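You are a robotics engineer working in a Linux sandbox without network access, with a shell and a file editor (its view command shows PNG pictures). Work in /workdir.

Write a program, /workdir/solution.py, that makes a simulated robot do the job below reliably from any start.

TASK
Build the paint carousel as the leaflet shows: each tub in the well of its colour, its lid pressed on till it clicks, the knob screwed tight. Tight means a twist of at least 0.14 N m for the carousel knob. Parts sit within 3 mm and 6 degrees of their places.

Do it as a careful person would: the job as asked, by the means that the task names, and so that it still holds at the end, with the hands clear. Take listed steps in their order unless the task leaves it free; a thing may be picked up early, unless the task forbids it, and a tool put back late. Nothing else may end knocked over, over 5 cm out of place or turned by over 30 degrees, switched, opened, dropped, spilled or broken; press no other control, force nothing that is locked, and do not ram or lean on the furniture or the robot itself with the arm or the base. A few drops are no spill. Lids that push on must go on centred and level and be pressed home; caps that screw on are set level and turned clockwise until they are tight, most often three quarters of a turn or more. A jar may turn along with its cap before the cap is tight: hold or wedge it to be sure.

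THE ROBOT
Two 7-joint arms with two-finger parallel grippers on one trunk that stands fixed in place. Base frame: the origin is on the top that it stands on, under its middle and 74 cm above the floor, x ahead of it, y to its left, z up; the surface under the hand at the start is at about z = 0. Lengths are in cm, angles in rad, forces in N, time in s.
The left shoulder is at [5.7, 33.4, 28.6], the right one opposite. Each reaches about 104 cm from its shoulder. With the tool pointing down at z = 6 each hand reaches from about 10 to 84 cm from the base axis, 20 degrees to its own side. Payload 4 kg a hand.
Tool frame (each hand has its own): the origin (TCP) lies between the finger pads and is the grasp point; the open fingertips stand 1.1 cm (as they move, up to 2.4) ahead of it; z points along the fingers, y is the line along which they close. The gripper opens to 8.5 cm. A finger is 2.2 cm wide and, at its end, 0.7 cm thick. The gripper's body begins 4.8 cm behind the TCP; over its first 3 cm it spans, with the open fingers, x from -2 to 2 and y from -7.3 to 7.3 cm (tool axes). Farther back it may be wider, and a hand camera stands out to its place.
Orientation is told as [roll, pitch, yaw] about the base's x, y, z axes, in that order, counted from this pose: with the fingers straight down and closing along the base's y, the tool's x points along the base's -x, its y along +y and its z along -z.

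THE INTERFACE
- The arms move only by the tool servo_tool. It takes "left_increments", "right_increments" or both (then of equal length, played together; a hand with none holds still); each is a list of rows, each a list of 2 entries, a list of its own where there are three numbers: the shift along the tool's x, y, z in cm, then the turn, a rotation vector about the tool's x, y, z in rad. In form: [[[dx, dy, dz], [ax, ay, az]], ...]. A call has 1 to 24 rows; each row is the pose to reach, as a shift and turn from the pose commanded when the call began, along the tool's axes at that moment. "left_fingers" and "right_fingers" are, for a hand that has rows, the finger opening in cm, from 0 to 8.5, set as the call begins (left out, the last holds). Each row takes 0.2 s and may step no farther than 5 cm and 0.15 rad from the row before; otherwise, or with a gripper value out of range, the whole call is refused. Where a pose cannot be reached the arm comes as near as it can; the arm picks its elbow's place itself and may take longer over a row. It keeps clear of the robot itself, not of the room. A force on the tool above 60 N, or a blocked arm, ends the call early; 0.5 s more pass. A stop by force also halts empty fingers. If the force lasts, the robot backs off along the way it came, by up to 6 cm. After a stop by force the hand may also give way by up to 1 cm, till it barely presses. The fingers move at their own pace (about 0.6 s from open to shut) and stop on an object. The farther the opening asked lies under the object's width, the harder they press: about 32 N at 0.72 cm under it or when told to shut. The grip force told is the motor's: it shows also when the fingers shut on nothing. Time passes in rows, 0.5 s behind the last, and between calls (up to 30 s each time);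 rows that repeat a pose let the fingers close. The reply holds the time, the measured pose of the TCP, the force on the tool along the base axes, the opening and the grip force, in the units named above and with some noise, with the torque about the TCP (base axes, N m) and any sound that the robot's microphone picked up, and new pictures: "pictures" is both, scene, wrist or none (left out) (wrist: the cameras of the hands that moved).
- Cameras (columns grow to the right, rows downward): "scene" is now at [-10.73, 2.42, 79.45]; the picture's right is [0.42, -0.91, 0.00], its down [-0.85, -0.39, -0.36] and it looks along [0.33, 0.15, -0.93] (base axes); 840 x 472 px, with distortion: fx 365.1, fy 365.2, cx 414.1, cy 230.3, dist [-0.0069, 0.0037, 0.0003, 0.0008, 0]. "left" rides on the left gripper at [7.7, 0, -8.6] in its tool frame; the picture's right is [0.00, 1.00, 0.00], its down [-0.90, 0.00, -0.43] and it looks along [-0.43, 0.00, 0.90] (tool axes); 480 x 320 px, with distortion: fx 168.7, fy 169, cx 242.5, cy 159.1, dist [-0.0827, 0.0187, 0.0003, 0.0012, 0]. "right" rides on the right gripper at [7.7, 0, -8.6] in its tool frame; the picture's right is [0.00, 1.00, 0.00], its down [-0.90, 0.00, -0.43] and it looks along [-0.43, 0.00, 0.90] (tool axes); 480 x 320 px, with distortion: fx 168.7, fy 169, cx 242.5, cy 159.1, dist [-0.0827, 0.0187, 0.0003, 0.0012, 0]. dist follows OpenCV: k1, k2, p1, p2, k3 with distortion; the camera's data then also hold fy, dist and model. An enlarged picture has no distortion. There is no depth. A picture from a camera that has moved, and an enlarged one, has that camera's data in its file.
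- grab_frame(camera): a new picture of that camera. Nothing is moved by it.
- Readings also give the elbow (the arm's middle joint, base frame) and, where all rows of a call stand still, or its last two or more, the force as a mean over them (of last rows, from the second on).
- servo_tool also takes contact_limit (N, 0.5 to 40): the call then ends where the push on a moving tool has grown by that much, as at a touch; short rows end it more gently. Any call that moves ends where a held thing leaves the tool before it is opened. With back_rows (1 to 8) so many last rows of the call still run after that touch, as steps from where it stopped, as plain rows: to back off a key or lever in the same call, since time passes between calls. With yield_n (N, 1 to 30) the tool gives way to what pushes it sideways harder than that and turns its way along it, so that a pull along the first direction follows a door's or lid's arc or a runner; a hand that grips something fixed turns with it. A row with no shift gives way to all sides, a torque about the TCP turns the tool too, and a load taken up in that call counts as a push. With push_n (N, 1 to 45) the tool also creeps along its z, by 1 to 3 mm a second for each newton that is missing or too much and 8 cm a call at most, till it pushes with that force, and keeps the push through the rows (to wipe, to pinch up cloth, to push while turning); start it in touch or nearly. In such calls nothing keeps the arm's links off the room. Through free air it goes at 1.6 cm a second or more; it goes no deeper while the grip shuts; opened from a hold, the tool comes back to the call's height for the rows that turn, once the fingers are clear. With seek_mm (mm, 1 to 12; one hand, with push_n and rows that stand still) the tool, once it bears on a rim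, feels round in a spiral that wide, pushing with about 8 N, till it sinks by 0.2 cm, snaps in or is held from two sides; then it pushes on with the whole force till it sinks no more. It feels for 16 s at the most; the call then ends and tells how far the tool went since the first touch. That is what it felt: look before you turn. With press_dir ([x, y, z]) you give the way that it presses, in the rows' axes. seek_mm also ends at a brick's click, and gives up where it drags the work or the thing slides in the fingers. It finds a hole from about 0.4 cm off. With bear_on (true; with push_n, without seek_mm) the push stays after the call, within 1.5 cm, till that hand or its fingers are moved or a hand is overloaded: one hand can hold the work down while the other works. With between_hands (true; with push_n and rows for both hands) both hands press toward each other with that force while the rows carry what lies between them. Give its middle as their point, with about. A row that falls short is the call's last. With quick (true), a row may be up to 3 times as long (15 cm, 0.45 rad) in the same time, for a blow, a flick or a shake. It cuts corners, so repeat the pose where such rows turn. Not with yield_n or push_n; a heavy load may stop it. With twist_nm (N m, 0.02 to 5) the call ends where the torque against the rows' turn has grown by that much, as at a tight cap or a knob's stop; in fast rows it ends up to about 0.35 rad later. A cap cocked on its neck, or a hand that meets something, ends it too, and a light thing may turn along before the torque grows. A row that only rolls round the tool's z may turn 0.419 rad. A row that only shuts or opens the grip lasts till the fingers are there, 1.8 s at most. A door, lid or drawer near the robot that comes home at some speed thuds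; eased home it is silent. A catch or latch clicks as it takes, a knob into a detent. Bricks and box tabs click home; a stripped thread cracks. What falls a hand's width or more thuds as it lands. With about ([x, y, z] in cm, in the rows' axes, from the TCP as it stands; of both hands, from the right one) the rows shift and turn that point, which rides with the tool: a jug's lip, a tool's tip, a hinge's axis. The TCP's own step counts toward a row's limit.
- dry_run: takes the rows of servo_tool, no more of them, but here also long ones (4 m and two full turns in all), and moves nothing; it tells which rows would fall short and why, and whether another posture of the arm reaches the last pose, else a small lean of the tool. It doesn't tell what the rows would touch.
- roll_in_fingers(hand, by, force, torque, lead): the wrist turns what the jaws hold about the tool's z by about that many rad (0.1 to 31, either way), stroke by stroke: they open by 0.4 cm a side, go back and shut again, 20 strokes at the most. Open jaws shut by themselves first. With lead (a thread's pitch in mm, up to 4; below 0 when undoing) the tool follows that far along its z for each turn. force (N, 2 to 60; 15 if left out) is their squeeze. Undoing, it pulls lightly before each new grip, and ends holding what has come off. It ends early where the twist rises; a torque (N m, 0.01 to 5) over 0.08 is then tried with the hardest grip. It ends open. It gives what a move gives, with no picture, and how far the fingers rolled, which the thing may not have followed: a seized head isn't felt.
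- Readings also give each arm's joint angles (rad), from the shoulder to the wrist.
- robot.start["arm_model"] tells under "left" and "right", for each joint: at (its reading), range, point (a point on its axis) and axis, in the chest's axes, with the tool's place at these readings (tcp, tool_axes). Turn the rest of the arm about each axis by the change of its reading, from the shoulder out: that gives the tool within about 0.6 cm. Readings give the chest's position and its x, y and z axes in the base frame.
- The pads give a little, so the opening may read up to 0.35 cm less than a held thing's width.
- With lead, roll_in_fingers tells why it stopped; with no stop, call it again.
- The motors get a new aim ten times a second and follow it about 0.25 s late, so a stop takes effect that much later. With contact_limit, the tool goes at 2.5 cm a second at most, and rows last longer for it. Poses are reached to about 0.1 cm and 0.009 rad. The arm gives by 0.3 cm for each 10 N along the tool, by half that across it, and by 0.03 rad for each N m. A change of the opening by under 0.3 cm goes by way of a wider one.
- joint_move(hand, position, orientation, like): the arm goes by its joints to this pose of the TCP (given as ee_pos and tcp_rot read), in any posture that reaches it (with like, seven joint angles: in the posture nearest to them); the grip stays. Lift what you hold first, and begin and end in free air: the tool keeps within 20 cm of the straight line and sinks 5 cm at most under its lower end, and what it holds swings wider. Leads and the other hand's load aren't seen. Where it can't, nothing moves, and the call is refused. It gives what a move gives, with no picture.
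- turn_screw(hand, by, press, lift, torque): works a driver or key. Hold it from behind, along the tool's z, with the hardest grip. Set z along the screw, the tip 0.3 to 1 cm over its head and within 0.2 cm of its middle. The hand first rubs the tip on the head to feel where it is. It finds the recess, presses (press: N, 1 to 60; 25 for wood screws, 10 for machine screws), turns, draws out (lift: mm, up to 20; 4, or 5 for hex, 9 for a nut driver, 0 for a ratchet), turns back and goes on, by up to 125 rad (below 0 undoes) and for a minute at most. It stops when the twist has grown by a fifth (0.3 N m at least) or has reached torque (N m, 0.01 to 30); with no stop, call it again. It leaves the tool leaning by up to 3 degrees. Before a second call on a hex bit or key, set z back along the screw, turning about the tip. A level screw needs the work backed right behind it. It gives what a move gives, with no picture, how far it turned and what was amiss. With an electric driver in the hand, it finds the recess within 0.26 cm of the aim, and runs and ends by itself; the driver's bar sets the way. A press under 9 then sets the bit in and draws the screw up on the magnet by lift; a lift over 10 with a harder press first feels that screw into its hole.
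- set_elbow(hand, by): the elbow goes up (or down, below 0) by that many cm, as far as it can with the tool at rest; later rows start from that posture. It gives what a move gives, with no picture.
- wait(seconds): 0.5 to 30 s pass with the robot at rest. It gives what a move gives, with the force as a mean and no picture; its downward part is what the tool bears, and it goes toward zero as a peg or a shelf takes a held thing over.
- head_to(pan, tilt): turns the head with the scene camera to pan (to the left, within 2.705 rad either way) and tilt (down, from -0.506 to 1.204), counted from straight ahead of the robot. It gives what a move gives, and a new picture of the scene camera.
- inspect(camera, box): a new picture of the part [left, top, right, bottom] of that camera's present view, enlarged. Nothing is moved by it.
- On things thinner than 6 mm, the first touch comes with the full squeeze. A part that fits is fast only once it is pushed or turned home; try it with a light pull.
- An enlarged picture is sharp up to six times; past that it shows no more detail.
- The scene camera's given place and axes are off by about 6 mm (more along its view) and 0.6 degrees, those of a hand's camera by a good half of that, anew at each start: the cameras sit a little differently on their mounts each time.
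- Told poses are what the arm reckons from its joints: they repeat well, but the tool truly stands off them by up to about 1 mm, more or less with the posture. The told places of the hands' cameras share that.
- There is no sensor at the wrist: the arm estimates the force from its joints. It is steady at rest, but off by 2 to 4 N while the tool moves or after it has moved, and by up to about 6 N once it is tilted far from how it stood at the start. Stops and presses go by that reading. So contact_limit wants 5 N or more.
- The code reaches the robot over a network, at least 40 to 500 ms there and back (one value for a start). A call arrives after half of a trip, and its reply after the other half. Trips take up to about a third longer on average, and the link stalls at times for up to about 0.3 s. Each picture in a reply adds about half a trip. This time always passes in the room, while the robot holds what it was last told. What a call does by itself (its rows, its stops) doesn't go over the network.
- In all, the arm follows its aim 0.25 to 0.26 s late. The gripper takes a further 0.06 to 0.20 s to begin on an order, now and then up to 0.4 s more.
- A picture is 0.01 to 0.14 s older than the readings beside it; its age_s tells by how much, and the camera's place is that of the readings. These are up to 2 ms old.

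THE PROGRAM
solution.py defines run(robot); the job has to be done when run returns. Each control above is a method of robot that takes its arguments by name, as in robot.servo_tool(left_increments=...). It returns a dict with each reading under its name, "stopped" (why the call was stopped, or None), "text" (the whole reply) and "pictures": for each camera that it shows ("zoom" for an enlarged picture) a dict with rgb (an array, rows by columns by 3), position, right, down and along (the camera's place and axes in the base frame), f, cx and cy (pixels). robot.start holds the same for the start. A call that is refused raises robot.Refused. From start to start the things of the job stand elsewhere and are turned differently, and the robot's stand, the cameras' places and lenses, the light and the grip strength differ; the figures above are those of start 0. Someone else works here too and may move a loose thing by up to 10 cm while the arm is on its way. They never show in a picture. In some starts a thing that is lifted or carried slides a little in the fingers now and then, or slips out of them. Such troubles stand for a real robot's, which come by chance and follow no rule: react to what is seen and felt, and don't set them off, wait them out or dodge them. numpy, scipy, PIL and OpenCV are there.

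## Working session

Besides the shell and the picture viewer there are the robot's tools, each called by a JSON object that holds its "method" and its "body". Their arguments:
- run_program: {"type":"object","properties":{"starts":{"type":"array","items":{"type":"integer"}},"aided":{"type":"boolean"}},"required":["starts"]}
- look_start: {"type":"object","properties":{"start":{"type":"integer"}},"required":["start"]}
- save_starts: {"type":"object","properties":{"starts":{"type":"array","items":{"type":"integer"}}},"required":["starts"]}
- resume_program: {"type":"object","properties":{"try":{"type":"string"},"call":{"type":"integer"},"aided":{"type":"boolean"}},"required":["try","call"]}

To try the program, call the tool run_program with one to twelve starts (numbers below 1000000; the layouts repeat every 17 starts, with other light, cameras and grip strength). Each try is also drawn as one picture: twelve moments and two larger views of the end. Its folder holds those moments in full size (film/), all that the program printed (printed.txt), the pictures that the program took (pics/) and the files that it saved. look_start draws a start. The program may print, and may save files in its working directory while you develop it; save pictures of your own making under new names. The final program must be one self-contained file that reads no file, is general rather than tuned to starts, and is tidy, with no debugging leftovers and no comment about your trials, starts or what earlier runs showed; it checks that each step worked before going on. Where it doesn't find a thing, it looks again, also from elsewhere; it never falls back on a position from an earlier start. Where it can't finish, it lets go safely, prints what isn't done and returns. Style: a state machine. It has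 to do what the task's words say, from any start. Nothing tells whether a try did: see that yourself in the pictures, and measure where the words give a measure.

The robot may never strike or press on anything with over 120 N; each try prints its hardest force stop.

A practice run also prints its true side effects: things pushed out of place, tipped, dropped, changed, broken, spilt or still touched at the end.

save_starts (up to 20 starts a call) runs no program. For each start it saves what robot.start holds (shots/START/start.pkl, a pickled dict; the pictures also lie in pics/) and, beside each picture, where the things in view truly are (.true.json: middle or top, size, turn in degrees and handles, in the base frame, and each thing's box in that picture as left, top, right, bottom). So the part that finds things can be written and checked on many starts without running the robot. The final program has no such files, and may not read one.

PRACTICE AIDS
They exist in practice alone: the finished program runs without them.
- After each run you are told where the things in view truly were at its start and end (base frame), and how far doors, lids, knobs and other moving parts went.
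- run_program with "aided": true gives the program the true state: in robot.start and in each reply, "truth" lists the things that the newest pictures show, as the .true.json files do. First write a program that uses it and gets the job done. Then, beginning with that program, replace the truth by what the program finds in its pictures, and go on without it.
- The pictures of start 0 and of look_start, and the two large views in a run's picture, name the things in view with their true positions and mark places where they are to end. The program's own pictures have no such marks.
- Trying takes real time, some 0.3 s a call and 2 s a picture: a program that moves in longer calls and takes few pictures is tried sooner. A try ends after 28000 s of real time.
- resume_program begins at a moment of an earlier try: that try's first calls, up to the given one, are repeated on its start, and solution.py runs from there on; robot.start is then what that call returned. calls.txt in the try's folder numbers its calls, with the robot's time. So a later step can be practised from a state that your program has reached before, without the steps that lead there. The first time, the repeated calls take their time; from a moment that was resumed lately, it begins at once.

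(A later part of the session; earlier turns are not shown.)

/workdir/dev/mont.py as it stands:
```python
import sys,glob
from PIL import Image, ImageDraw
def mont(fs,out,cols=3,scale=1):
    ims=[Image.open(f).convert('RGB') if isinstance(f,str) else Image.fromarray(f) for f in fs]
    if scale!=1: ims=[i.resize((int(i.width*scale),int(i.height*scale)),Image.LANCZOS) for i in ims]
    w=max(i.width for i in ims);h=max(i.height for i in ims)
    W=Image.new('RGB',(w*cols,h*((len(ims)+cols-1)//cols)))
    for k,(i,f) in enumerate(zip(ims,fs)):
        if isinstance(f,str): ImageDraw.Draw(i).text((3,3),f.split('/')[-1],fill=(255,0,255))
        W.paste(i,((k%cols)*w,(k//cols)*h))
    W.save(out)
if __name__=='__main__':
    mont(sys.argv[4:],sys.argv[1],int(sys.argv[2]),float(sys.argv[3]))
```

{"method": "run_program", "body": {"starts": [41,42,43,44,45,46,47,48,49,50,51,52], "aided": true}}

```text
start 41: the program ran to its end; ended at 1145 s after 593 calls; force stops 0; side effects: none; picture: runs/023_start41/film.png
truly, at the start (base frame, cm): carousel foot middle [41.0, 15.0, 5.5], turned -87.0 degrees; bearing ring middle [15.9, 33.9, 0.6], turned 53.0 degrees; carousel turntable middle [22.1, 48.9, 2.6], turned -157.0 degrees; red paint tub middle [25.7, 16.5, 1.9], turned -105.0 degrees; yellow paint tub middle [47.0, 1.7, 2.8], turned -39.0 degrees; green paint tub middle [31.3, -0.4, 2.8], turned 25.0 degrees; blue paint tub middle [47.0, -13.7, 2.8], turned 48.0 degrees; purple paint tub middle [35.0, -11.3, 2.8], turned 162.0 degrees; carrying grip middle [18.5, 1.6, 1.8], turned -163.0 degrees; red tub lid middle [22.1, -20.4, 0.6], turned -153.0 degrees; yellow tub lid middle [27.1, 8.3, 0.6], turned 102.0 degrees; green tub lid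 middle [40.6, 2.3, 1.5], turned -165.0 degrees; blue tub lid middle [38.7, -5.0, 1.5], turned -51.0 degrees; purple tub lid middle [17.3, -4.7, 0.6], turned -85.0 degrees; carousel knob middle [22.3, 23.7, 0.9], turned -97.0 degrees; carousel leaflet middle [61.5, 15.0, 13.3], turned -90.0 degrees
truly, at the end (base frame, cm): carousel foot middle [41.0, 15.0, 5.5], turned -86.0 degrees; carousel turntable middle [40.9, 15.0, 4.7], turned -157.0 degrees; red paint tub middle [38.6, 20.4, 5.6], turned -107.0 degrees; yellow paint tub middle [35.2, 14.5, 5.6], turned -37.0 degrees; green paint tub middle [39.6, 9.4, 5.6], turned 10.0 degrees; blue paint tub middle [45.9, 12.0, 5.6], turned 46.0 degrees; purple paint tub middle [45.3, 18.9, 5.6], turned -148.0 degrees; carrying grip middle [40.9, 15.0, 8.3], turned -158.0 degrees; red tub lid middle [38.6, 20.4, 7.5], turned -152.0 degrees; yellow tub lid middle [35.2, 14.5, 7.5], turned 105.0 degrees; green tub lid middle [39.6, 9.4, 7.5], turned -163.0 degrees; blue tub lid middle [45.9, 12.0, 7.5], turned -95.0 degrees; purple tub lid middle [45.3, 18.9, 7.5], turned -86.0 degrees; carousel knob middle [41.0, 15.0, 11.2], turned 176.0 degrees
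grasp, yellow lid: it has moved
approach, yellow lid: it is not where it seemed to be
The carousel is built.

start 42: the program ran to its end; ended at 1008 s after 590 calls; force stops 0; side effects: none; picture: runs/023_start42/film.png
truly, at the start (base frame, cm): carousel foot middle [51.7, 4.4, 5.5], turned 0.0 degrees; bearing ring middle [21.5, -10.9, 1.5], turned -101.0 degrees; carousel turntable middle [25.2, 5.3, 2.7], turned -1.0 degrees; red paint tub middle [86.3, 8.1, 1.9], turned -49.0 degrees; yellow paint tub middle [39.6, 1.8, 1.9], turned 27.0 degrees; green paint tub middle [63.4, -1.1, 2.8], turned 50.0 degrees; blue paint tub middle [63.0, -7.3, 2.8], turned -34.0 degrees; purple paint tub middle [88.1, -13.3, 1.9], turned -95.0 degrees; carrying grip middle [47.5, -14.0, 1.8], turned -105.0 degrees; red tub lid middle [64.3, -19.0, 0.6], turned 44.0 degrees; yellow tub lid middle [46.2, -7.1, 0.6], turned -103.0 degrees; green tub lid middle [75.2, -22.6, 0.6], turned 125.0 degrees; blue tub lid middle [51.8, -9.0, 0.6], turned -87.0 degrees; purple tub lid middle [71.7, -8.9, 1.5], turned 25.0 degrees; carousel knob middle [42.7, -12.6, 0.9], turned -8.0 degrees; carousel leaflet middle [49.1, 27.3, 13.3], turned -1.0 degrees
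truly, at the end (base frame, cm): carousel foot middle [51.7, 4.4, 5.5], turned 0.0 degrees; bearing ring middle [51.7, 4.4, 2.4], turned -103.0 degrees; carousel turntable middle [51.8, 4.4, 4.7], turned -1.0 degrees; red paint tub middle [51.7, -1.4, 5.6], turned -99.0 degrees; yellow paint tub middle [57.3, 2.5, 5.6], turned 31.0 degrees; green paint tub middle [55.2, 9.0, 5.6], turned 117.0 degrees; blue paint tub middle [48.5, 9.1, 5.6], turned -61.0 degrees; purple paint tub middle [46.2, 2.6, 5.6], turned -120.0 degrees; carrying grip middle [51.8, 4.4, 8.3], turned -103.0 degrees; red tub lid middle [51.7, -1.4, 7.5], turned 46.0 degrees; yellow tub lid middle [57.3, 2.5, 7.5], turned -101.0 degrees; green tub lid middle [55.2, 9.0, 7.5], turned 126.0 degrees; blue tub lid middle [48.5, 9.1, 7.5], turned -85.0 degrees; purple tub lid middle [46.2, 2.6, 7.5], turned -10.0 degrees; carousel knob middle [51.7, 4.4, 11.2], turned -12.0 degrees
carry, turntable: it does not show between the fingers
carry, turntable: it does not show between the fingers
carry, turntable: it does not show between the fingers
set_down, red tub: it left the fingers
grasp, red lid: it left the fingers
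The carousel is built.

start 43: the program ran to its end; ended at 913 s after 556 calls; force stops 0; side effects: none; picture: runs/023_start43/film.png
truly, at the start (base frame, cm): carousel foot middle [41.5, 15.7, 5.5], turned -91.0 degrees; bearing ring middle [30.8, 52.9, 0.6], turned 110.0 degrees; carousel turntable middle [39.8, 36.4, 2.7], turned -89.0 degrees; red paint tub middle [35.2, -2.5, 2.8], turned -75.0 degrees; yellow paint tub middle [61.5, -11.9, 1.9], turned 135.0 degrees; green paint tub middle [15.5, -0.6, 1.9], turned 141.0 degrees; blue paint tub middle [48.3, -16.4, 2.8], turned 87.0 degrees; purple paint tub middle [28.8, 6.7, 1.9], turned -61.0 degrees; carrying grip middle [19.6, 12.0, 1.8], turned -74.0 degrees; red tub lid middle [17.7, -14.6, 0.6], turned 124.0 degrees; yellow tub lid middle [41.5, 5.1, 0.6], turned 111.0 degrees; green tub lid middle [47.5, -6.3, 1.5], turned 180.0 degrees; blue tub lid middle [32.2, -16.8, 1.5], turned 140.0 degrees; purple tub lid middle [29.8, 19.1, 0.6], turned -101.0 degrees; carousel leaflet middle [61.6, 14.2, 13.3], turned -91.0 degrees; carousel part board middle [35.6, 36.3, 0.5], turned -89.0 degrees
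truly, at the end (base frame, cm): carousel foot middle [41.5, 15.7, 5.5], turned -91.0 degrees; bearing ring middle [41.5, 15.7, 2.4], turned 114.0 degrees; carousel turntable middle [41.5, 15.7, 4.7], turned -86.0 degrees; red paint tub middle [35.7, 15.3, 5.6], turned -102.0 degrees; yellow paint tub middle [40.1, 10.1, 5.6], turned 138.0 degrees; green paint tub middle [46.4, 12.6, 5.6], turned 173.0 degrees; blue paint tub middle [45.9, 19.4, 5.6], turned 148.0 degrees; purple paint tub middle [39.3, 21.1, 5.6], turned -87.0 degrees; carrying grip middle [41.5, 15.7, 8.3], turned -73.0 degrees; red tub lid middle [35.7, 15.3, 7.5], turned 111.0 degrees; yellow tub lid middle [40.1, 10.1, 7.5], turned 112.0 degrees; green tub lid middle [46.4, 12.6, 7.5], turned -179.0 degrees; blue tub lid middle [45.9, 19.4, 7.5], turned 157.0 degrees; purple tub lid middle [39.3, 21.1, 7.5], turned -101.0 degrees; carousel knob middle [41.5, 15.7, 11.2], turned -89.0 degrees
The carousel is built.

start 44: the program ran to its end; ended at 1034 s after 638 calls; force stops 1, the hardest at 60 N; side effects: none; picture: runs/023_start44/film.png
truly, at the start (base frame, cm): carousel foot middle [39.0, 15.0, 5.5], turned -90.0 degrees; carousel turntable middle [40.1, 39.9, 2.7], turned 14.0 degrees; red paint tub middle [38.6, 25.4, 1.9], turned 81.0 degrees; yellow paint tub middle [31.4, 5.0, 1.9], turned -12.0 degrees; green paint tub middle [11.3, -6.4, 1.9], turned -166.0 degrees; blue paint tub middle [16.9, -14.6, 1.9], turned -91.0 degrees; purple paint tub middle [31.1, -7.5, 2.8], turned 130.0 degrees; carrying grip middle [19.0, 15.4, 1.8], turned -122.0 degrees; red tub lid middle [25.5, 15.7, 0.6], turned 84.0 degrees; yellow tub lid middle [30.6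, -16.9, 1.5], turned -69.0 degrees; green tub lid middle [31.5, 26.1, 1.0], turned -40.0 degrees; blue tub lid middle [33.2, -1.5, 1.5], turned -130.0 degrees; purple tub lid middle [19.7, 7.9, 0.6], turned -140.0 degrees; carousel knob middle [22.2, 32.8, 1.5], turned -138.0 degrees; paint tub board middle [36.5, -7.5, 0.5], turned -90.0 degrees; carousel leaflet middle [62.4, 16.9, 13.3], turned -89.0 degrees
truly, at the end (base frame, cm): carousel foot middle [40.7, 10.0, 5.5], turned -92.0 degrees; carousel turntable middle [40.7, 10.0, 4.7], turned 18.0 degrees; red paint tub middle [42.4, 4.5, 5.6], turned 100.0 degrees; yellow paint tub middle [46.4, 10.0, 5.6], turned -31.0 degrees; green paint tub middle [42.4, 15.5, 5.6], turned -163.0 degrees; blue paint tub middle [36.0, 13.3, 5.6], turned -45.0 degrees; purple paint tub middle [36.0, 6.6, 5.6], turned 104.0 degrees; carrying grip middle [40.7, 10.0, 8.3], turned -123.0 degrees; red tub lid middle [42.4, 4.5, 7.5], turned 72.0 degrees; yellow tub lid middle [46.4, 10.0, 7.5], turned -68.0 degrees; green tub lid middle [42.4, 15.5, 7.5], turned 5.0 degrees; blue tub lid middle [36.0, 13.3, 7.5], turned -130.0 degrees; purple tub lid middle [36.0, 6.6, 7.5], turned -140.0 degrees; carousel knob middle [40.7, 10.0, 11.2], turned -146.0 degrees
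calibrate, bearing ring: the pictures of the foot disagree
approach, bearing ring: it is not where it seemed to be
set_down, yellow tub: stopped in row 6 (right hand): the force on the tool passed its limit at 60 N (the readings are from after the stop); the commanded pose is now the measured one
grasp, red tub: it left the fingers
The carousel is built.

start 45: the program ran to its end; ended at 951 s after 626 calls; force stops 0; side effects: none; picture: runs/023_start45/film.png
truly, at the start (base frame, cm): carousel foot middle [17.9, 14.8, 5.5], turned 17.0 degrees; bearing ring middle [16.1, 29.9, 0.6], turned -155.0 degrees; carousel turntable middle [40.4, 45.5, 2.7], turned -173.0 degrees; red paint tub middle [37.8, 19.3, 1.9], turned -84.0 degrees; yellow paint tub middle [10.4, -7.5, 1.9], turned 97.0 degrees; green paint tub middle [15.8, 2.8, 1.9], turned 129.0 degrees; blue paint tub middle [34.8, -7.2, 2.8], turned 90.0 degrees; purple paint tub middle [33.8, 5.9, 1.6], turned -178.0 degrees; carrying grip middle [45.9, 23.4, 1.8], turned -61.0 degrees; red tub lid middle [32.1, -15.5, 1.5], turned 139.0 degrees; yellow tub lid middle [38.7, 11.2, 0.6], turned 149.0 degrees; green tub lid middle [45.4, 12.8, 0.6], turned -146.0 degrees; blue tub lid middle [31.5, 18.6, 0.6], turned 170.0 degrees; purple tub lid middle [43.9, 3.4, 1.1], turned -166.0 degrees; carousel knob middle [20.2, 39.1, 0.9], turned 135.0 degrees; paint tub board middle [36.5, -7.5, 0.5], turned -90.0 degrees
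truly, at the end (base frame, cm): carousel foot middle [17.9, 14.8, 5.5], turned 17.0 degrees; carousel turntable middle [17.9, 14.8, 4.7], turned -169.0 degrees; red paint tub middle [16.7, 20.5, 5.6], turned -38.0 degrees; yellow paint tub middle [12.2, 15.4, 5.6], turned 40.0 degrees; green paint tub middle [15.5, 9.5, 5.6], turned 134.0 degrees; blue paint tub middle [22.1, 10.8, 5.6], turned 108.0 degrees; purple paint tub middle [22.9, 17.6, 5.6], turned -154.0 degrees; carrying grip middle [17.9, 14.8, 8.3], turned -55.0 degrees; red tub lid middle [16.7, 20.5, 7.5], turned -158.0 degrees; yellow tub lid middle [12.2, 15.4, 7.5], turned 153.0 degrees; green tub lid middle [15.5, 9.5, 7.5], turned -172.0 degrees; blue tub lid middle [22.1, 10.8, 7.5], turned -173.0 degrees; purple tub lid middle [22.9, 17.6, 7.5], turned -177.0 degrees; carousel knob middle [17.9, 14.8, 11.2], turned -161.0 degrees
grasp, carrying grip: the fingers did not get it
approach, carrying grip: it is not where it seemed to be
The carousel is built.

start 46: the program ran to its end; ended at 1033 s after 571 calls; force stops 0; side effects: none; picture: runs/023_start46/film.png
truly, at the start (base frame, cm): carousel foot middle [41.1, 12.4, 5.5], turned -169.0 degrees; bearing ring middle [17.5, 18.9, 0.6], turned 117.0 degrees; carousel turntable middle [39.4, 46.6, 2.4], turned -106.0 degrees; red paint tub middle [21.9, -27.2, 1.9], turned 131.0 degrees; yellow paint tub middle [45.1, -0.8, 1.9], turned 79.0 degrees; green paint tub middle [61.2, -17.6, 1.9], turned 114.0 degrees; blue paint tub middle [27.9, 16.3, 1.9], turned -64.0 degrees; purple paint tub middle [25.6, -17.7, 2.8], turned -166.0 degrees; red tub lid middle [34.3, -19.2, 1.5], turned 1.0 degrees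; yellow tub lid middle [41.5, -11.7, 1.5], turned 1.0 degrees; green tub lid middle [15.5, -0.8, 0.6], turned 104.0 degrees; blue tub lid middle [37.3, -1.5, 1.1], turned 160.0 degrees; purple tub lid middle [19.5, 12.7, 0.6], turned 171.0 degrees; carousel knob middle [18.1, 28.0, 0.9], turned 75.0 degrees; carousel leaflet middle [62.4, 9.3, 13.3], turned -91.0 degrees; paint tub board middle [36.5, -12.5, 0.5], turned -90.0 degrees
truly, at the end (base frame, cm): carousel foot middle [41.0, 12.4, 5.5], turned -169.0 degrees; carousel turntable middle [41.0, 12.4, 4.7], turned -104.0 degrees; red paint tub middle [35.4, 13.8, 5.6], turned 133.0 degrees; yellow paint tub middle [37.9, 7.4, 5.6], turned 50.0 degrees; green paint tub middle [44.8, 8.0, 5.6], turned 117.0 degrees; blue paint tub middle [46.4, 14.6, 5.6], turned -3.0 degrees; purple paint tub middle [40.6, 18.2, 5.6], turned -163.0 degrees; carrying grip middle [41.0, 12.4, 8.3], turned -14.0 degrees; red tub lid middle [35.4, 13.8, 7.5], turned 3.0 degrees; yellow tub lid middle [37.9, 7.4, 7.5], turned 1.0 degrees; green tub lid middle [44.8, 8.0, 7.5], turned 74.0 degrees; blue tub lid middle [46.4, 14.6, 7.5], turned 159.0 degrees; purple tub lid middle [40.6, 18.2, 7.5], turned -174.0 degrees; carousel knob middle [41.0, 12.4, 11.2], turned 78.0 degrees; yellow painting shirt middle [38.9, -38.0, 3.3], its own corners (two of the hem, then the upper outer ends) [[30.5, -38.9, 0.2], [37.5, -37.6, 0.1], [43.4, -47.7, 0.1], [32.9, -30.6, 0.1]], the middle of its top edge [47.6, -40.6, 0.2], 21% lying open
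approach, carrying grip: it is not where it seemed to be
The carousel is built.

start 47: the program ran to its end; ended at 1086 s after 587 calls; force stops 0; side effects: none; picture: runs/023_start47/film.png
truly, at the start (base frame, cm): carousel foot middle [40.2, 16.0, 5.5], turned -101.0 degrees; bearing ring middle [27.1, 36.1, 1.5], turned 161.0 degrees; carousel turntable middle [39.7, 36.1, 2.7], turned -94.0 degrees; red paint tub middle [33.7, -14.7, 2.8], turned -149.0 degrees; yellow paint tub middle [19.4, -1.9, 1.9], turned -157.0 degrees; green paint tub middle [20.0, 20.6, 1.9], turned -123.0 degrees; blue paint tub middle [33.5, 1.4, 2.8], turned 97.0 degrees; purple paint tub middle [24.5, -20.2, 1.9], turned 127.0 degrees; carrying grip middle [30.6, 55.0, 1.8], turned -163.0 degrees; red tub lid middle [29.6, -4.0, 1.5], turned -22.0 degrees; yellow tub lid middle [45.6, -5.6, 1.5], turned -120.0 degrees; green tub lid middle [49.1, -16.2, 1.5], turned -47.0 degrees; blue tub lid middle [13.7, -13.4, 0.6], turned 82.0 degrees; purple tub lid middle [26.6, 8.8, 0.6], turned -113.0 degrees; carousel knob middle [20.3, 44.1, 0.9], turned -126.0 degrees; yellow painting shirt middle [38.9, -33.0, 3.3], its own corners (two of the hem, then the upper outer ends) [[30.5, -34.0, 0.2], [37.5, -32.6, 0.1], [43.4, -42.8, 0.1], [32.9, -25.6, 0.1]], the middle of its top edge [47.6, -35.6, 0.2], 21% lying open
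truly, at the end (base frame, cm): carousel foot middle [40.2, 15.9, 5.5], turned -101.0 degrees; bearing ring middle [40.3, 15.9, 2.4], turned 162.0 degrees; carousel turntable middle [40.2, 15.9, 4.7], turned -104.0 degrees; red paint tub middle [34.6, 17.4, 5.6], turned -167.0 degrees; yellow paint tub middle [37.1, 11.0, 5.6], turned -169.0 degrees; green paint tub middle [44.0, 11.4, 5.6], turned -125.0 degrees; blue paint tub middle [45.6, 18.0, 5.6], turned 156.0 degrees; purple paint tub middle [39.9, 21.8, 5.6], turned 134.0 degrees; carrying grip middle [40.2, 15.9, 8.3], turned -165.0 degrees; red tub lid middle [34.6, 17.4, 7.5], turned -52.0 degrees; yellow tub lid middle [37.1, 11.0, 7.5], turned -120.0 degrees; green tub lid middle [44.0, 11.4, 7.5], turned -46.0 degrees; blue tub lid middle [45.6, 18.0, 7.5], turned 83.0 degrees; purple tub lid middle [39.9, 21.8, 7.5], turned -128.0 degrees; carousel knob middle [40.2, 15.9, 11.2], turned -125.0 degrees
carry, turntable: it does not show between the fingers
carry, turntable: it does not show between the fingers
carry, turntable: it does not show between the fingers
carry, yellow tub: it left the fingers
The carousel is built.

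start 48: the program ran to its end; ended at 1167 s after 625 calls; force stops 0; side effects: none; picture: runs/023_start48/film.png
truly, at the start (base frame, cm): carousel foot middle [34.0, 20.0, 5.5], turned -90.0 degrees; carousel turntable middle [32.3, 38.0, 2.7], turned -166.0 degrees; red paint tub middle [17.8, -15.8, 1.9], turned -4.0 degrees; yellow paint tub middle [22.5, 21.7, 1.9], turned 170.0 degrees; green paint tub middle [13.2, 15.9, 1.9], turned 103.0 degrees; blue paint tub middle [33.3, -10.5, 2.8], turned 123.0 degrees; purple paint tub middle [31.5, 9.5, 1.9], turned 107.0 degrees; carrying grip middle [21.0, 6.6, 2.7], turned 139.0 degrees; red tub lid middle [54.7, -7.3, 0.6], turned -180.0 degrees; yellow tub lid middle [46.7, -18.3, 0.6], turned 175.0 degrees; green tub lid middle [12.5, 26.9, 0.6], turned -106.0 degrees; blue tub lid middle [32.1, -2.1, 1.5], turned -32.0 degrees; purple tub lid middle [22.4, 0.8, 1.5], turned -134.0 degrees; carousel knob middle [20.5, 14.3, 0.9], turned 163.0 degrees; carousel leaflet middle [57.3, 20.3, 13.3], turned -90.0 degrees; yellow painting shirt middle [33.9, -28.0, 3.3], its own corners (two of the hem, then the upper outer ends) [[25.5, -28.9, 0.2], [32.5, -27.6, 0.1], [38.4, -37.7, 0.1], [27.9, -20.6, 0.1]], the middle of its top edge [42.6, -30.6, 0.2], 21% lying open
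truly, at the end (base frame, cm): carousel foot middle [34.0, 20.1, 5.5], turned -90.0 degrees; carousel turntable middle [34.0, 20.1, 4.7], turned -163.0 degrees; red paint tub middle [32.4, 25.6, 5.6], turned 31.0 degrees; yellow paint tub middle [28.3, 20.2, 5.6], turned 171.0 degrees; green paint tub middle [32.1, 14.6, 5.6], turned 127.0 degrees; blue paint tub middle [38.6, 16.5, 5.6], turned 94.0 degrees; purple paint tub middle [38.8, 23.3, 5.6], turned 114.0 degrees; carrying grip middle [34.0, 20.1, 8.3], turned 138.0 degrees; red tub lid middle [32.4, 25.6, 7.5], turned -175.0 degrees; yellow tub lid middle [28.3, 20.2, 7.5], turned 179.0 degrees; green tub lid middle [32.1, 14.6, 7.5], turned -115.0 degrees; blue tub lid middle [38.6, 16.5, 7.5], turned -33.0 degrees; purple tub lid middle [38.8, 23.3, 7.5], turned -89.0 degrees; carousel knob middle [34.0, 20.1, 11.2], turned -55.0 degrees; carousel part board middle [30.9, 42.2, 0.5], turned -90.0 degrees
The carousel is built.

start 49: the program ran to its end; ended at 974 s after 495 calls; force stops 0; side effects: none; picture: runs/023_start49/film.png
truly, at the start (base frame, cm): carousel foot middle [34.9, 10.8, 5.5], turned -77.0 degrees; bearing ring middle [29.3, 25.0, 1.5], turned 34.0 degrees; carousel turntable middle [40.4, 44.0, 2.7], turned 0.0 degrees; red paint tub middle [20.6, 9.7, 1.9], turned 18.0 degrees; yellow paint tub middle [19.3, -16.1, 1.9], turned -168.0 degrees; green paint tub middle [28.9, -0.6, 1.9], turned -2.0 degrees; blue paint tub middle [18.2, -23.7, 1.9], turned 107.0 degrees; purple paint tub middle [18.7, -8.3, 1.9], turned 16.0 degrees; carrying grip middle [28.6, 36.3, 2.7], turned -81.0 degrees; red tub lid middle [32.4, -11.5, 1.5], turned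 -95.0 degrees; yellow tub lid middle [43.0, 27.8, 1.5], turned 166.0 degrees; green tub lid middle [26.5, -12.6, 1.5], turned -167.0 degrees; blue tub lid middle [41.0, -22.3, 1.5], turned 77.0 degrees; purple tub lid middle [47.2, 6.7, 0.6], turned 102.0 degrees; carousel knob middle [17.9, 18.6, 0.9], turned 56.0 degrees; carousel leaflet middle [61.6, 7.6, 13.3], turned -91.0 degrees
truly, at the end (base frame, cm): carousel foot middle [34.9, 10.8, 5.5], turned -77.0 degrees; bearing ring middle [34.9, 10.8, 2.4], turned 28.0 degrees; carousel turntable middle [34.9, 10.8, 4.7], turned 2.0 degrees; red paint tub middle [35.1, 5.0, 5.6], turned 49.0 degrees; yellow paint tub middle [40.4, 9.3, 5.6], turned 165.0 degrees; green paint tub middle [38.1, 15.6, 5.6], turned 1.0 degrees; blue paint tub middle [31.3, 15.5, 5.6], turned 106.0 degrees; purple paint tub middle [29.5, 8.9, 5.6], turned 46.0 degrees; carrying grip middle [34.9, 10.8, 8.3], turned -81.0 degrees; red tub lid middle [35.1, 5.0, 7.5], turned -110.0 degrees; yellow tub lid middle [40.4, 9.3, 7.5], turned 168.0 degrees; green tub lid middle [38.1, 15.6, 7.5], turned 165.0 degrees; blue tub lid middle [31.3, 15.5, 7.5], turned 79.0 degrees; purple tub lid middle [29.5, 8.9, 7.5], turned 132.0 degrees; carousel knob middle [34.9, 10.8, 11.2], turned -31.0 degrees; yellow painting shirt middle [38.9, -38.0, 3.3], its own corners (two of the hem, then the upper outer ends) [[30.5, -38.9, 0.2], [37.5, -37.6, 0.1], [43.4, -47.7, 0.1], [32.9, -30.6, 0.1]], the middle of its top edge [47.6, -40.6, 0.2], 21% lying open
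The carousel is built.

start 50: the program ran to its end; ended at 997 s after 585 calls; force stops 0; side effects: none; picture: runs/023_start50/film.png
truly, at the start (base frame, cm): carousel foot middle [40.6, 6.8, 5.5], turned 78.0 degrees; bearing ring middle [25.2, 8.7, 0.6], turned 58.0 degrees; carousel turntable middle [39.1, 49.5, 2.3], turned 73.0 degrees; red paint tub middle [42.1, 18.1, 1.9], turned -169.0 degrees; yellow paint tub middle [38.3, -5.0, 2.8], turned -161.0 degrees; green paint tub middle [19.0, 3.3, 1.9], turned -170.0 degrees; blue paint tub middle [26.2, -28.2, 1.9], turned -169.0 degrees; purple paint tub middle [44.1, -20.6, 2.8], turned 79.0 degrees; carrying grip middle [33.7, 18.6, 1.8], turned 162.0 degrees; red tub lid middle [26.1, -19.1, 1.5], turned 68.0 degrees; yellow tub lid middle [46.7, -5.9, 1.5], turned -90.0 degrees; green tub lid middle [32.1, -21.0, 1.5], turned 31.0 degrees; blue tub lid middle [50.5, -14.8, 1.3], turned 145.0 degrees; purple tub lid middle [12.6, -6.8, 0.6], turned 173.0 degrees; carousel knob middle [22.0, 42.5, 1.5], turned 29.0 degrees; yellow painting shirt middle [38.9, -38.0, 3.3], its own corners (two of the hem, then the upper outer ends) [[30.5, -38.9, 0.2], [37.5, -37.6, 0.1], [43.4, -47.7, 0.1], [32.9, -30.6, 0.1]], the middle of its top edge [47.6, -40.6, 0.2], 21% lying open
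truly, at the end (base frame, cm): carousel foot middle [40.6, 6.8, 5.5], turned 78.0 degrees; bearing ring middle [40.6, 6.9, 2.4], turned 55.0 degrees; carousel turntable middle [40.6, 6.9, 4.7], turned 76.0 degrees; red paint tub middle [46.2, 5.5, 5.6], turned -167.0 degrees; yellow paint tub middle [43.6, 11.8, 5.6], turned -158.0 degrees; green paint tub middle [36.8, 11.3, 5.6], turned -138.0 degrees; blue paint tub middle [35.2, 4.7, 5.6], turned -166.0 degrees; purple paint tub middle [41.0, 1.1, 5.6], turned 38.0 degrees; carrying grip middle [40.6, 6.9, 8.3], turned 166.0 degrees; red tub lid middle [46.2, 5.5, 7.5], turned 71.0 degrees; yellow tub lid middle [43.6, 11.8, 7.5], turned -87.0 degrees; green tub lid middle [36.8, 11.3, 7.5], turned 48.0 degrees; blue tub lid middle [35.2, 4.7, 7.5], turned 149.0 degrees; purple tub lid middle [41.0, 1.1, 7.5], turned 142.0 degrees; carousel knob middle [40.6, 6.8, 11.2], turned 45.0 degrees; yellow painting shirt middle [38.9, -38.0, 3.3], its own corners (two of the hem, then the upper outer ends) [[30.5, -38.9, 0.2], [37.5, -37.6, 0.1], [43.4, -47.7, 0.1], [32.9, -30.6, 0.1]], the middle of its top edge [47.6, -40.6, 0.2], 21% lying open
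carry, knob: no clear way leads there
carry, knob: no clear way leads there
approach, green tub: it is not where it seemed to be
The carousel is built.

start 51: the program ran to its end; ended at 981 s after 532 calls; force stops 0; side effects: none; picture: runs/023_start51/film.png
truly, at the start (base frame, cm): carousel foot middle [34.0, 20.0, 5.5], turned -90.0 degrees; bearing ring middle [21.6, 31.9, 1.2], turned 152.0 degrees; carousel turntable middle [35.7, 42.5, 2.7], turned -90.0 degrees; red paint tub middle [27.6, -10.0, 2.8], turned 98.0 degrees; yellow paint tub middle [28.2, -0.5, 2.8], turned 116.0 degrees; green paint tub middle [18.8, 14.0, 1.9], turned 149.0 degrees; blue paint tub middle [15.9, -6.9, 1.9], turned 156.0 degrees; purple paint tub middle [13.6, 21.6, 1.9], turned 163.0 degrees; carrying grip middle [43.4, 26.9, 1.8], turned 179.0 degrees; red tub lid middle [21.6, 4.9, 1.5], turned -91.0 degrees; yellow tub lid middle [52.9, -14.3, 0.6], turned -160.0 degrees; green tub lid middle [11.0, 2.1, 0.6], turned -14.0 degrees; blue tub lid middle [48.8, -6.7, 0.6], turned -114.0 degrees; purple tub lid middle [40.1, 9.6, 0.6], turned -84.0 degrees; carousel knob middle [21.5, 60.3, 0.9], turned -110.0 degrees; carousel leaflet middle [56.5, 20.0, 13.3], turned -90.0 degrees
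truly, at the end (base frame, cm): carousel foot middle [34.0, 20.0, 5.5], turned -90.0 degrees; carousel turntable middle [34.0, 20.0, 4.7], turned -89.0 degrees; red paint tub middle [28.2, 19.8, 5.6], turned 115.0 degrees; yellow paint tub middle [32.3, 14.5, 5.6], turned 102.0 degrees; green paint tub middle [38.7, 16.7, 5.6], turned 150.0 degrees; blue paint tub middle [38.6, 23.4, 5.6], turned -144.0 degrees; purple paint tub middle [32.1, 25.4, 5.6], turned -174.0 degrees; carrying grip middle [34.0, 20.0, 8.3], turned -179.0 degrees; red tub lid middle [28.2, 19.8, 7.5], turned -105.0 degrees; yellow tub lid middle [32.3, 14.5, 7.5], turned -143.0 degrees; green tub lid middle [38.7, 16.7, 7.5], turned -14.0 degrees; blue tub lid middle [38.6, 23.4, 7.5], turned -129.0 degrees; purple tub lid middle [32.1, 25.4, 7.5], turned -83.0 degrees; carousel knob middle [34.0, 20.0, 11.2], turned -110.0 degrees; carousel part board middle [31.5, 42.5, 0.5], turned -90.0 degrees
carry, purple tub: it left the fingers
approach, purple tub: it is not where it seemed to be
grasp, purple lid: the fingers met something
The carousel is built.

start 52: the program ran to its end; ended at 1093 s after 571 calls; force stops 0; side effects: none; picture: runs/023_start52/film.png
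truly, at the start (base frame, cm): carousel foot middle [39.2, 13.1, 5.5], turned -102.0 degrees; bearing ring middle [35.2, 55.4, 0.6], turned 168.0 degrees; carousel turntable middle [40.5, 33.7, 2.7], turned 179.0 degrees; red paint tub middle [25.3, -25.3, 1.9], turned 67.0 degrees; yellow paint tub middle [27.4, 23.9, 1.9], turned -33.0 degrees; green paint tub middle [26.3, 8.2, 1.9], turned 134.0 degrees; blue paint tub middle [51.0, -19.4, 1.9], turned 124.0 degrees; purple paint tub middle [16.8, -6.7, 1.9], turned 87.0 degrees; carrying grip middle [15.1, 31.8, 1.8], turned -142.0 degrees; red tub lid middle [16.9, -15.5, 0.6], turned -121.0 degrees; yellow tub lid middle [49.3, -13.3, 1.5], turned 162.0 degrees; green tub lid middle [21.3, 23.2, 0.6], turned -149.0 degrees; blue tub lid middle [46.8, -0.8, 1.5], turned 142.0 degrees; purple tub lid middle [31.0, -11.4, 1.5], turned 116.0 degrees; carousel knob middle [23.3, 14.9, 0.9], turned -28.0 degrees; yellow painting shirt middle [38.9, -33.0, 3.3], its own corners (two of the hem, then the upper outer ends) [[30.5, -33.9, 0.2], [37.5, -32.6, 0.1], [43.4, -42.7, 0.1], [32.9, -25.6, 0.1]], the middle of its top edge [47.6, -35.6, 0.2], 21% lying open
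truly, at the end (base frame, cm): carousel foot middle [39.3, 13.1, 5.5], turned -103.0 degrees; bearing ring middle [39.2, 13.1, 2.4], turned -179.0 degrees; carousel turntable middle [39.2, 13.1, 4.7], turned -179.0 degrees; red paint tub middle [39.0, 18.9, 5.6], turned 71.0 degrees; yellow paint tub middle [33.6, 14.7, 5.6], turned -29.0 degrees; green paint tub middle [35.9, 8.3, 5.6], turned -178.0 degrees; blue paint tub middle [42.7, 8.5, 5.6], turned 127.0 degrees; purple paint tub middle [44.7, 15.0, 5.6], turned 106.0 degrees; carrying grip middle [39.2, 13.1, 8.3], turned -145.0 degrees; red tub lid middle [39.0, 18.9, 7.5], turned -72.0 degrees; yellow tub lid middle [33.6, 14.7, 7.5], turned 135.0 degrees; green tub lid middle [35.9, 8.3, 7.5], turned -146.0 degrees; blue tub lid middle [42.7, 8.5, 7.5], turned 157.0 degrees; purple tub lid middle [44.7, 15.0, 7.5], turned -169.0 degrees; carousel knob middle [39.3, 13.1, 11.2], turned -130.0 degrees
The carousel is built.
```

```bash
cd /workdir; grep "TROUBLE set_down yellow" -B14 -A10 runs/023_start44/log.txt | cut -c1-230; echo; grep "TROUBLE carry turntable" -B7 -A1 runs/023_start42/log.txt | cut -c1-200 | head -12;  grep -A8 "SET_DOWN turntable" runs/023_start42/log.txt | cut -c1-200; echo; grep "TROUBLE carry turntable" -B7 -A1 runs/023_start47/log.txt | cut -c1-200 | head -12; grep -A3 "CARRY turntable" runs/02[13]*/log.txt | grep -c hold; grep -h -A4 "CARRY turntable" runs/02[13]*/log.txt | grep supports
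```

```text
[222]     supports [0.53, 0.53]
[222] APPROACH yellow tub [30.87  4.87  3.07] t0.2
[224]     at right [30.94  4.88 13.1 ] [ 0.    0.   -0.52] q [ 0.9  0.5 -0.1  1.7  0.1  0.9  1.5]
[224]     fit v31 carrying grip 5.5 0.42 [31.81  4.93  2.75] t25.0 true ([19.0, 15.4, 1.8], 0, -122.0)
[224]     fit v31 yellow tub 26.0 0.75 [31.45  5.05  1.86] t0.5 true ([31.4, 5.0, 1.9], 0, -12.0)
[224]     fit v31 yellow lid 16.1 0.44 [32.52  4.57  0.45] t177.1 true ([30.6, -16.9, 1.5], 0, -69.0)
[224] GRASP yellow tub 
[228]     at right [37.9   1.01 11.61] [-0.01  0.01 -0.55] q [ 0.7  0.6 -0.1  1.7  0.1  0.9  1.7]
[235]     took [ 0.01 -0.    1.99] t179.9 3.21 20.4
[236]     supports [0.76, 0.79, 0.79]
[236] SET_DOWN yellow tub 
[236]     hold v34 [-0.02  0.03  2.06] t179.1 mis [-0.03  0.03  0.07] true [-0.01 -0.06  1.96]
[239]     at right [17.56 -0.66  6.  ] [ 0.   -0.02 -0.55] q [ 1.2  0.5 -0.1  2.2  0.1  0.5  1.2]
[241]       call servo {'contact_limit': 7} stopped in row 6 (right hand): the force on the tool passed   [17.61, -0.62, 5.46] F [-0.4, 1.3, 1.0] T [-0.23, -0.1, 0.14] 
[241]   !!! TROUBLE set_down yellow tub stopped in row 6 (right hand): the force on the tool passed its limit at 60 N (the readings are from after the stop); the commanded pose is now the measured one [17.61 -0.62  5.46]
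[241] RECOVER yellow tub 
[242] SET_DOWN yellow tub 
[242]     hold v35 [-0.14  0.03  3.72] t178.3 mis [-0.12 -0.01  1.66] true [-0.2  -0.06  3.66]
[244]     at right [17.48 -0.43  7.62] [ 0.   -0.03 -0.55] q [ 1.2  0.5 -0.1  2.2  0.2  0.5  1.2]
[248]       call servo {'contact_limit': 7} stopped in row 17 (right hand): the force on the tool change  [17.53, -0.58, 5.54] F [1.9, 0.5, 1.5] T [-0.01, 0.31, 0.16] 
[251] APPROACH turntable [40.11 40.08  2.56] t0.8
[263]     at left [40.14 40.01 12.58] [-0.  -0.  -2.1] q [-0.5  0.4 -0.3  2.1  0.2  0.7 -1. ]
[263]     supports [0.64, 0.64, 0.64, 0.64]
[263] GRASP turntable 
[265]     at left [36.65 33.   12.37] [ 0.    0.01 -2.02] q [-0.3  0.3 -0.3  2.2  0.2  0.6 -1.3]

[135] GRASP turntable 
[139]     at right [20.59 11.47 12.31] [ 0.01 -0.01  2.21] q [ 1.   0.6 -0.4  1.7  0.3  0.9 -2.4]
[146]     took [-0.08  0.    2.53] t179.9 3.27 26.9
[148]     supports [0.6, 0.6, 0.62]
[148] CARRY turntable 
[150]     at right [45.47 12.72 17.72] [ 0.   -0.    2.21] q [ 0.7  0.8 -0.4  1.   0.3  1.3 -2. ]
[150]     locate v21 1 [51.67  4.43  0.  ]
[153]   !!! TROUBLE carry turntable it does not show between the fingers [51.62  4.44 17.74]
[153]     supports [0.71, 0.71, 0.61, 0.24, 0.23, 0.2, 0.16, 0.15, 0.16]
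[153] RECOVER turntable 
[153] CARRY turntable 
[155]     at right [45.56 12.81 17.66] [-0.    0.01  2.21] q [ 0.7  0.8 -0.4  1.   0.3  1.3 -2. ]
[162] SET_DOWN turntable 
[166]     at right [27.66 -7.86  6.25] [-0.    0.    2.21] q [ 0.6  0.5 -0.3  2.2  0.4  0.5 -2.2]
[169]       call servo {'contact_limit': 7} stopped in row 10 (right hand): the force on the tool change  [27.68, -7.84, 5.2] F [-0.4, -0.3, -2.0] T [0.21, -0.1, 0.05] 
[172]     supports [0.24, 0.23, 0.19, 0.15, 0.16, 0.14]
[172] APPROACH turntable [27.65 -7.79  2.67] t0.2
[188]     at left [27.66 -7.81 12.68] [ 0.    0.   -2.09] q [ 0.7  0.6 -0.5  1.7  0.4  0.9 -2.5]
[188]     supports [0.64, 0.64, 0.64, 0.64]
[188] GRASP turntable 
[191]     at left [ 23.1  -14.13  12.42] [ 0.   -0.   -2.19] q [ 0.9  0.7 -0.6  1.6  0.4  1.  -2.5]

[198] GRASP turntable 
[201]     at left [36.22 29.15 12.3 ] [ 0.   -0.   -2.05] q [-0.2  0.3 -0.4  2.2  0.2  0.6 -1.5]
[209]     took [-0.04  0.    2.5 ] t179.9 3.28 34.7
[211]     supports [0.62, 0.62, 0.63]
[211] CARRY turntable 
[214]     at left [35.28  6.49 17.68] [ 0.    0.   -2.04] q [ 0.4  0.4 -0.5  1.9  0.2  0.9 -2.1]
[214]     locate v23 1 [40.23 15.89  0.  ]
[217]   !!! TROUBLE carry turntable it does not show between the fingers [40.33 15.97 17.8 ]
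[217]     supports [0.75, 0.74, 0.57, 0.25, 0.19, 0.16, 0.11, 0.13, 0.1]
[217] RECOVER turntable 
[217] CARRY turntable 
[220]     at left [35.39  6.47 17.59] [ 0.    0.   -2.04] q [ 0.4  0.4 -0.5  1.9  0.2  0.9 -2.1]
20
[191]     supports [0.77, 0.76, 0.45, 0.49, 0.49, 0.24, 0.16, 0.14, 0.16]
[256]     supports [0.74, 0.74, 0.51, 0.54, 0.44, 0.25, 0.14, 0.2, 0.15]
[149]     supports [0.75, 0.75, 0.52, 0.5, 0.37, 0.22, 0.17, 0.16, 0.16]
[333]     supports [0.74, 0.74, 0.49, 0.36, 0.27, 0.23, 0.15, 0.18, 0.16]
[189]     supports [0.74, 0.74, 0.53, 0.53, 0.52, 0.23, 0.15, 0.2, 0.16]
[220]     supports [0.71, 0.71, 0.57, 0.58, 0.55, 0.25, 0.18, 0.18, 0.17]
[192]     supports [0.76, 0.76, 0.43, 0.5, 0.49, 0.21, 0.12, 0.15, 0.17]
[170]     supports [0.75, 0.75, 0.59, 0.51, 0.51, 0.23, 0.16, 0.19, 0.16]
[284]     supports [0.69, 0.69, 0.53, 0.49, 0.49, 0.2, 0.15, 0.16, 0.16]
[153]     supports [0.71, 0.71, 0.61, 0.24, 0.23, 0.2, 0.16, 0.15, 0.16]
[157]     supports [0.8, 0.8, 0.65, 0.24, 0.22, 0.2, 0.16, 0.16, 0.14]
[162]     supports [0.77, 0.77, 0.65, 0.24, 0.22, 0.2, 0.16, 0.15, 0.13]
[205]     supports [0.06, 0.71, 0.59, 0.5, 0.46, 0.24, 0.15, 0.13, 0.17]
[199]     supports [0.79, 0.79, 0.46, 0.51, 0.51, 0.23, 0.17, 0.19, 0.16]
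[279]     supports [0.75, 0.75, 0.48, 0.49, 0.5, 0.23, 0.15, 0.17, 0.17]
[249]     supports [0.77, 0.77, 0.44, 0.54, 0.54, 0.26, 0.18, 0.18, 0.18]
[190]     supports [0.76, 0.76, 0.48, 0.52, 0.47, 0.23, 0.16, 0.18, 0.14]
[217]     supports [0.75, 0.74, 0.57, 0.25, 0.19, 0.16, 0.11, 0.13, 0.1]
[222]     supports [0.74, 0.74, 0.52, 0.24, 0.19, 0.16, 0.1, 0.14, 0.13]
[228]     supports [0.74, 0.74, 0.49, 0.24, 0.15, 0.16, 0.11, 0.16, 0.1]
[259]     supports [0.75, 0.75, 0.56, 0.46, 0.58, 0.32, 0.22, 0.17, 0.17]
[292]     supports [0.77, 0.77, 0.49, 0.54, 0.31, 0.24, 0.17, 0.18, 0.16]
[192]     supports [0.28, 0.76, 0.5, 0.51, 0.51, 0.23, 0.16, 0.17, 0.16]
[198]     supports [0.77, 0.77, 0.48, 0.5, 0.49, 0.24, 0.16, 0.19, 0.19]
[200]     supports [0.75, 0.75, 0.48, 0.55, 0.55, 0.25, 0.17, 0.19, 0.18]
[225]     supports [0.91, 0.73, 0.73, 0.53, 0.56, 0.55, 0.24, 0.14, 0.16, 0.18]
```

```bash
cd /workdir; cat dev/holdtest.py; cat dev/common.py | head -40; cat dev/see.py; ls runs/023_start42/*carry* | head -4; ls runs/023_start47/*carry* | sed -n 4,7p
```

```text
from common import *
import re,time
np.set_printoptions(precision=2,suppress=True,linewidth=200)
def tn(n): return {'turntable':'carousel turntable','knob':'carousel knob'}.get(n,n.replace(' tub',' paint tub').replace(' lid',' tub lid'))
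def old(shape,hold,tool,view):
    fits=[]
    for tip in (0,-0.25,0.25):
        guess = slide(shape, tool * Pose(hold.p, turn([0, tip, 0]) @ hold.R), view, 1.0).pose
        fits.append(refine(shape, guess, [view], [0.3, 0.1, 0.15, 0.01, 0.1, 0.05], tool.R, start=7))
    return max(fits,key=lambda f:f.merit)
def new(shape,hold,tool,view):
    fits=[]
    for tip,sag in ((0,0),(0,.4),(0,.8),(-.25,.2),(.25,.2)):
        guess = slide(shape, (tool * Pose(hold.p, turn([0, tip, 0]) @ hold.R)).moved(-sag*UP), view, 1.0).pose
        f=refine(shape, guess, [view], [0.3, 0.1, 0.15, 0.01, 0.05, 0.05], tool.R, start=5)
        fits.append((f.support-0.03*(sag>0),f))
    return max(fits,key=lambda f:f[0])[1]
R={}
for d in sorted(glob.glob('runs/020_*'))[int(sys.argv[1])::int(sys.argv[2])]:
    for m in re.finditer(r'hold v(\d+)',open(d+'/log.txt').read()):
        v=load(glob.glob(f'{d}/v{int(m[1]):03d}_*')[0]); M=v.meta; tool,hold=Pose(*M['tool']),Pose(*M['hold']); sh=shape_of(M['part'])
        T=tool.inverse().apply(M['truth'][tn(M['part'])][0])
        if norm(T-hold.p)>0.3:
            print(d[-2:],m[1],M['part'],T-hold.p,*[f"{(p:=tool.inverse()*(r:=f(sh,hold,tool,v)).pose).p-T} {np.degrees(p.tilt):.0f} {r.support:.2f}" for f in(old,new)]); continue
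        for dz in (0,0.55):
            for f in (old,new):
                r=f(sh,hold.moved(-dz*UP),tool,v); p=tool.inverse()*r.pose
                R.setdefault((M['part'].split()[-1],dz,f.__name__),[]).append([*(p.p-T)[[0,2]],np.degrees(p.axis[0]-hold.axis[0]),r.support])
for k,v in sorted(R.items()): v=np.array(v); print(k,len(v),'mean',v.mean(0),'sd',v.std(0),'max',abs(v[:,:3]).max(0))
import sys,glob,json,pickle,os
sys.path.insert(0,'/workdir/dev')
import numpy as np, cv2
def build(upto='99'):
    src=''.join(open(f).read() for f in sorted(glob.glob('/workdir/src/*.py')) if os.path.basename(f)[:2]<=upto)
    open('/tmp/built.py','w').write(src)
    sys.path.insert(0,'/tmp'); import importlib, built; return importlib.reload(built)
S=build()
globals().update({k:v for k,v in vars(S).items() if not k.startswith('__')})
from mont import mont
def load(fn):
    d=pickle.load(open(fn,'rb'))
    v=View(cv2.imdecode(d['jpg'],1),d['f'],d['centre'],Pose(d['p'],d['R'])); v.meta=d
    if '011_' in fn: v.rgb=np.clip(v.rgb*colour_gain(v.rgb),0,255).astype(np.uint8)
    return v
def truth(start):
    T={}
    for f in glob.glob(f'/workdir/shots/{start%17}/pics/*.true.json'):
        d=json.load(open(f))
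        for t in (d if isinstance(d,list) else d.get('things',d.get('truth',[]))): T.update({t['name']:t} if 'size' in t or t['name'] not in T else {})
    return T
def save(fn,rgb,scale=1):
    if scale!=1: rgb=cv2.resize(rgb,None,fx=scale,fy=scale,interpolation=cv2.INTER_AREA if scale<1 else cv2.INTER_CUBIC)
    cv2.imwrite(fn,np.ascontiguousarray(rgb[...,::-1]) if rgb.ndim==3 else rgb)
def overlay(view,items,k=2,col=(0,255,255)):
    im=cv2.resize(view.rgb,None,fx=k,fy=k,interpolation=cv2.INTER_CUBIC)
    for shape,pose in items:
        o=view.outline(shape,pose)
        if len(o[0])==0: continue
        _,px,_=view.draw(o,pose)
        for u,v in (px+.5)*k-.5:
            if 0<=v<im.shape[0] and 0<=u<im.shape[1]: im[int(round(min(v,im.shape[0]-1))),int(round(min(u,im.shape[1]-1)))]=col
    return im
def shape_of(n):
    for k,s in (('foot',FOOT),('turntable',TURNTABLE),('ring',RING),('grip',GRIP),('knob',KNOB),('lid',LID),('tub',TUB)):
        if k in n: return s
def shot(s,cam):
    p=pickle.load(open(f'/workdir/shots/{s}/start.pkl','rb'))['pictures'][cam]
    K=np.array([[p['f'],0,p['cx']-.5],[0,p['fy'],p['cy']-.5],[0,0,1]])
    return View(cv2.undistort(p['rgb'],K,np.array(p['dist'],float)),p['f'],K[:2,2],Camera.told(p))
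"""see.py dir n1 n2 ... : montage of saved views with the believed pose"""
from common import *
d=sys.argv[1]; ims=[]
for n in sys.argv[2:]:
    v=load(glob.glob(f'{d}/v{int(n):03d}_*')[0]); m=v.meta
    im=overlay(v,[(shape_of(m['part']),Pose(*m['pose']))] if m['pose'] else [],1)
    if im.shape[1]>500: im=cv2.resize(im,None,fx=.6,fy=.6,interpolation=cv2.INTER_AREA)
    ims.append(cv2.putText(im,n,(3,14),0,.5,(255,0,255)))
mont(ims,'/workdir/pics/a.png',min(len(ims),4 if ims[0].shape[1]<500 else 2),.8 if len(ims)>2 else 1)
runs/023_start42/v014_carry_look.pkl
runs/023_start42/v015_carry_look.pkl
runs/023_start42/v016_carry_look.pkl
runs/023_start42/v021_carry_look.pkl
runs/023_start47/v023_carry_look.pkl
runs/023_start47/v024_carry_look.pkl
runs/023_start47/v025_carry_look.pkl
runs/023_start47/v026_carry_look.pkl
```

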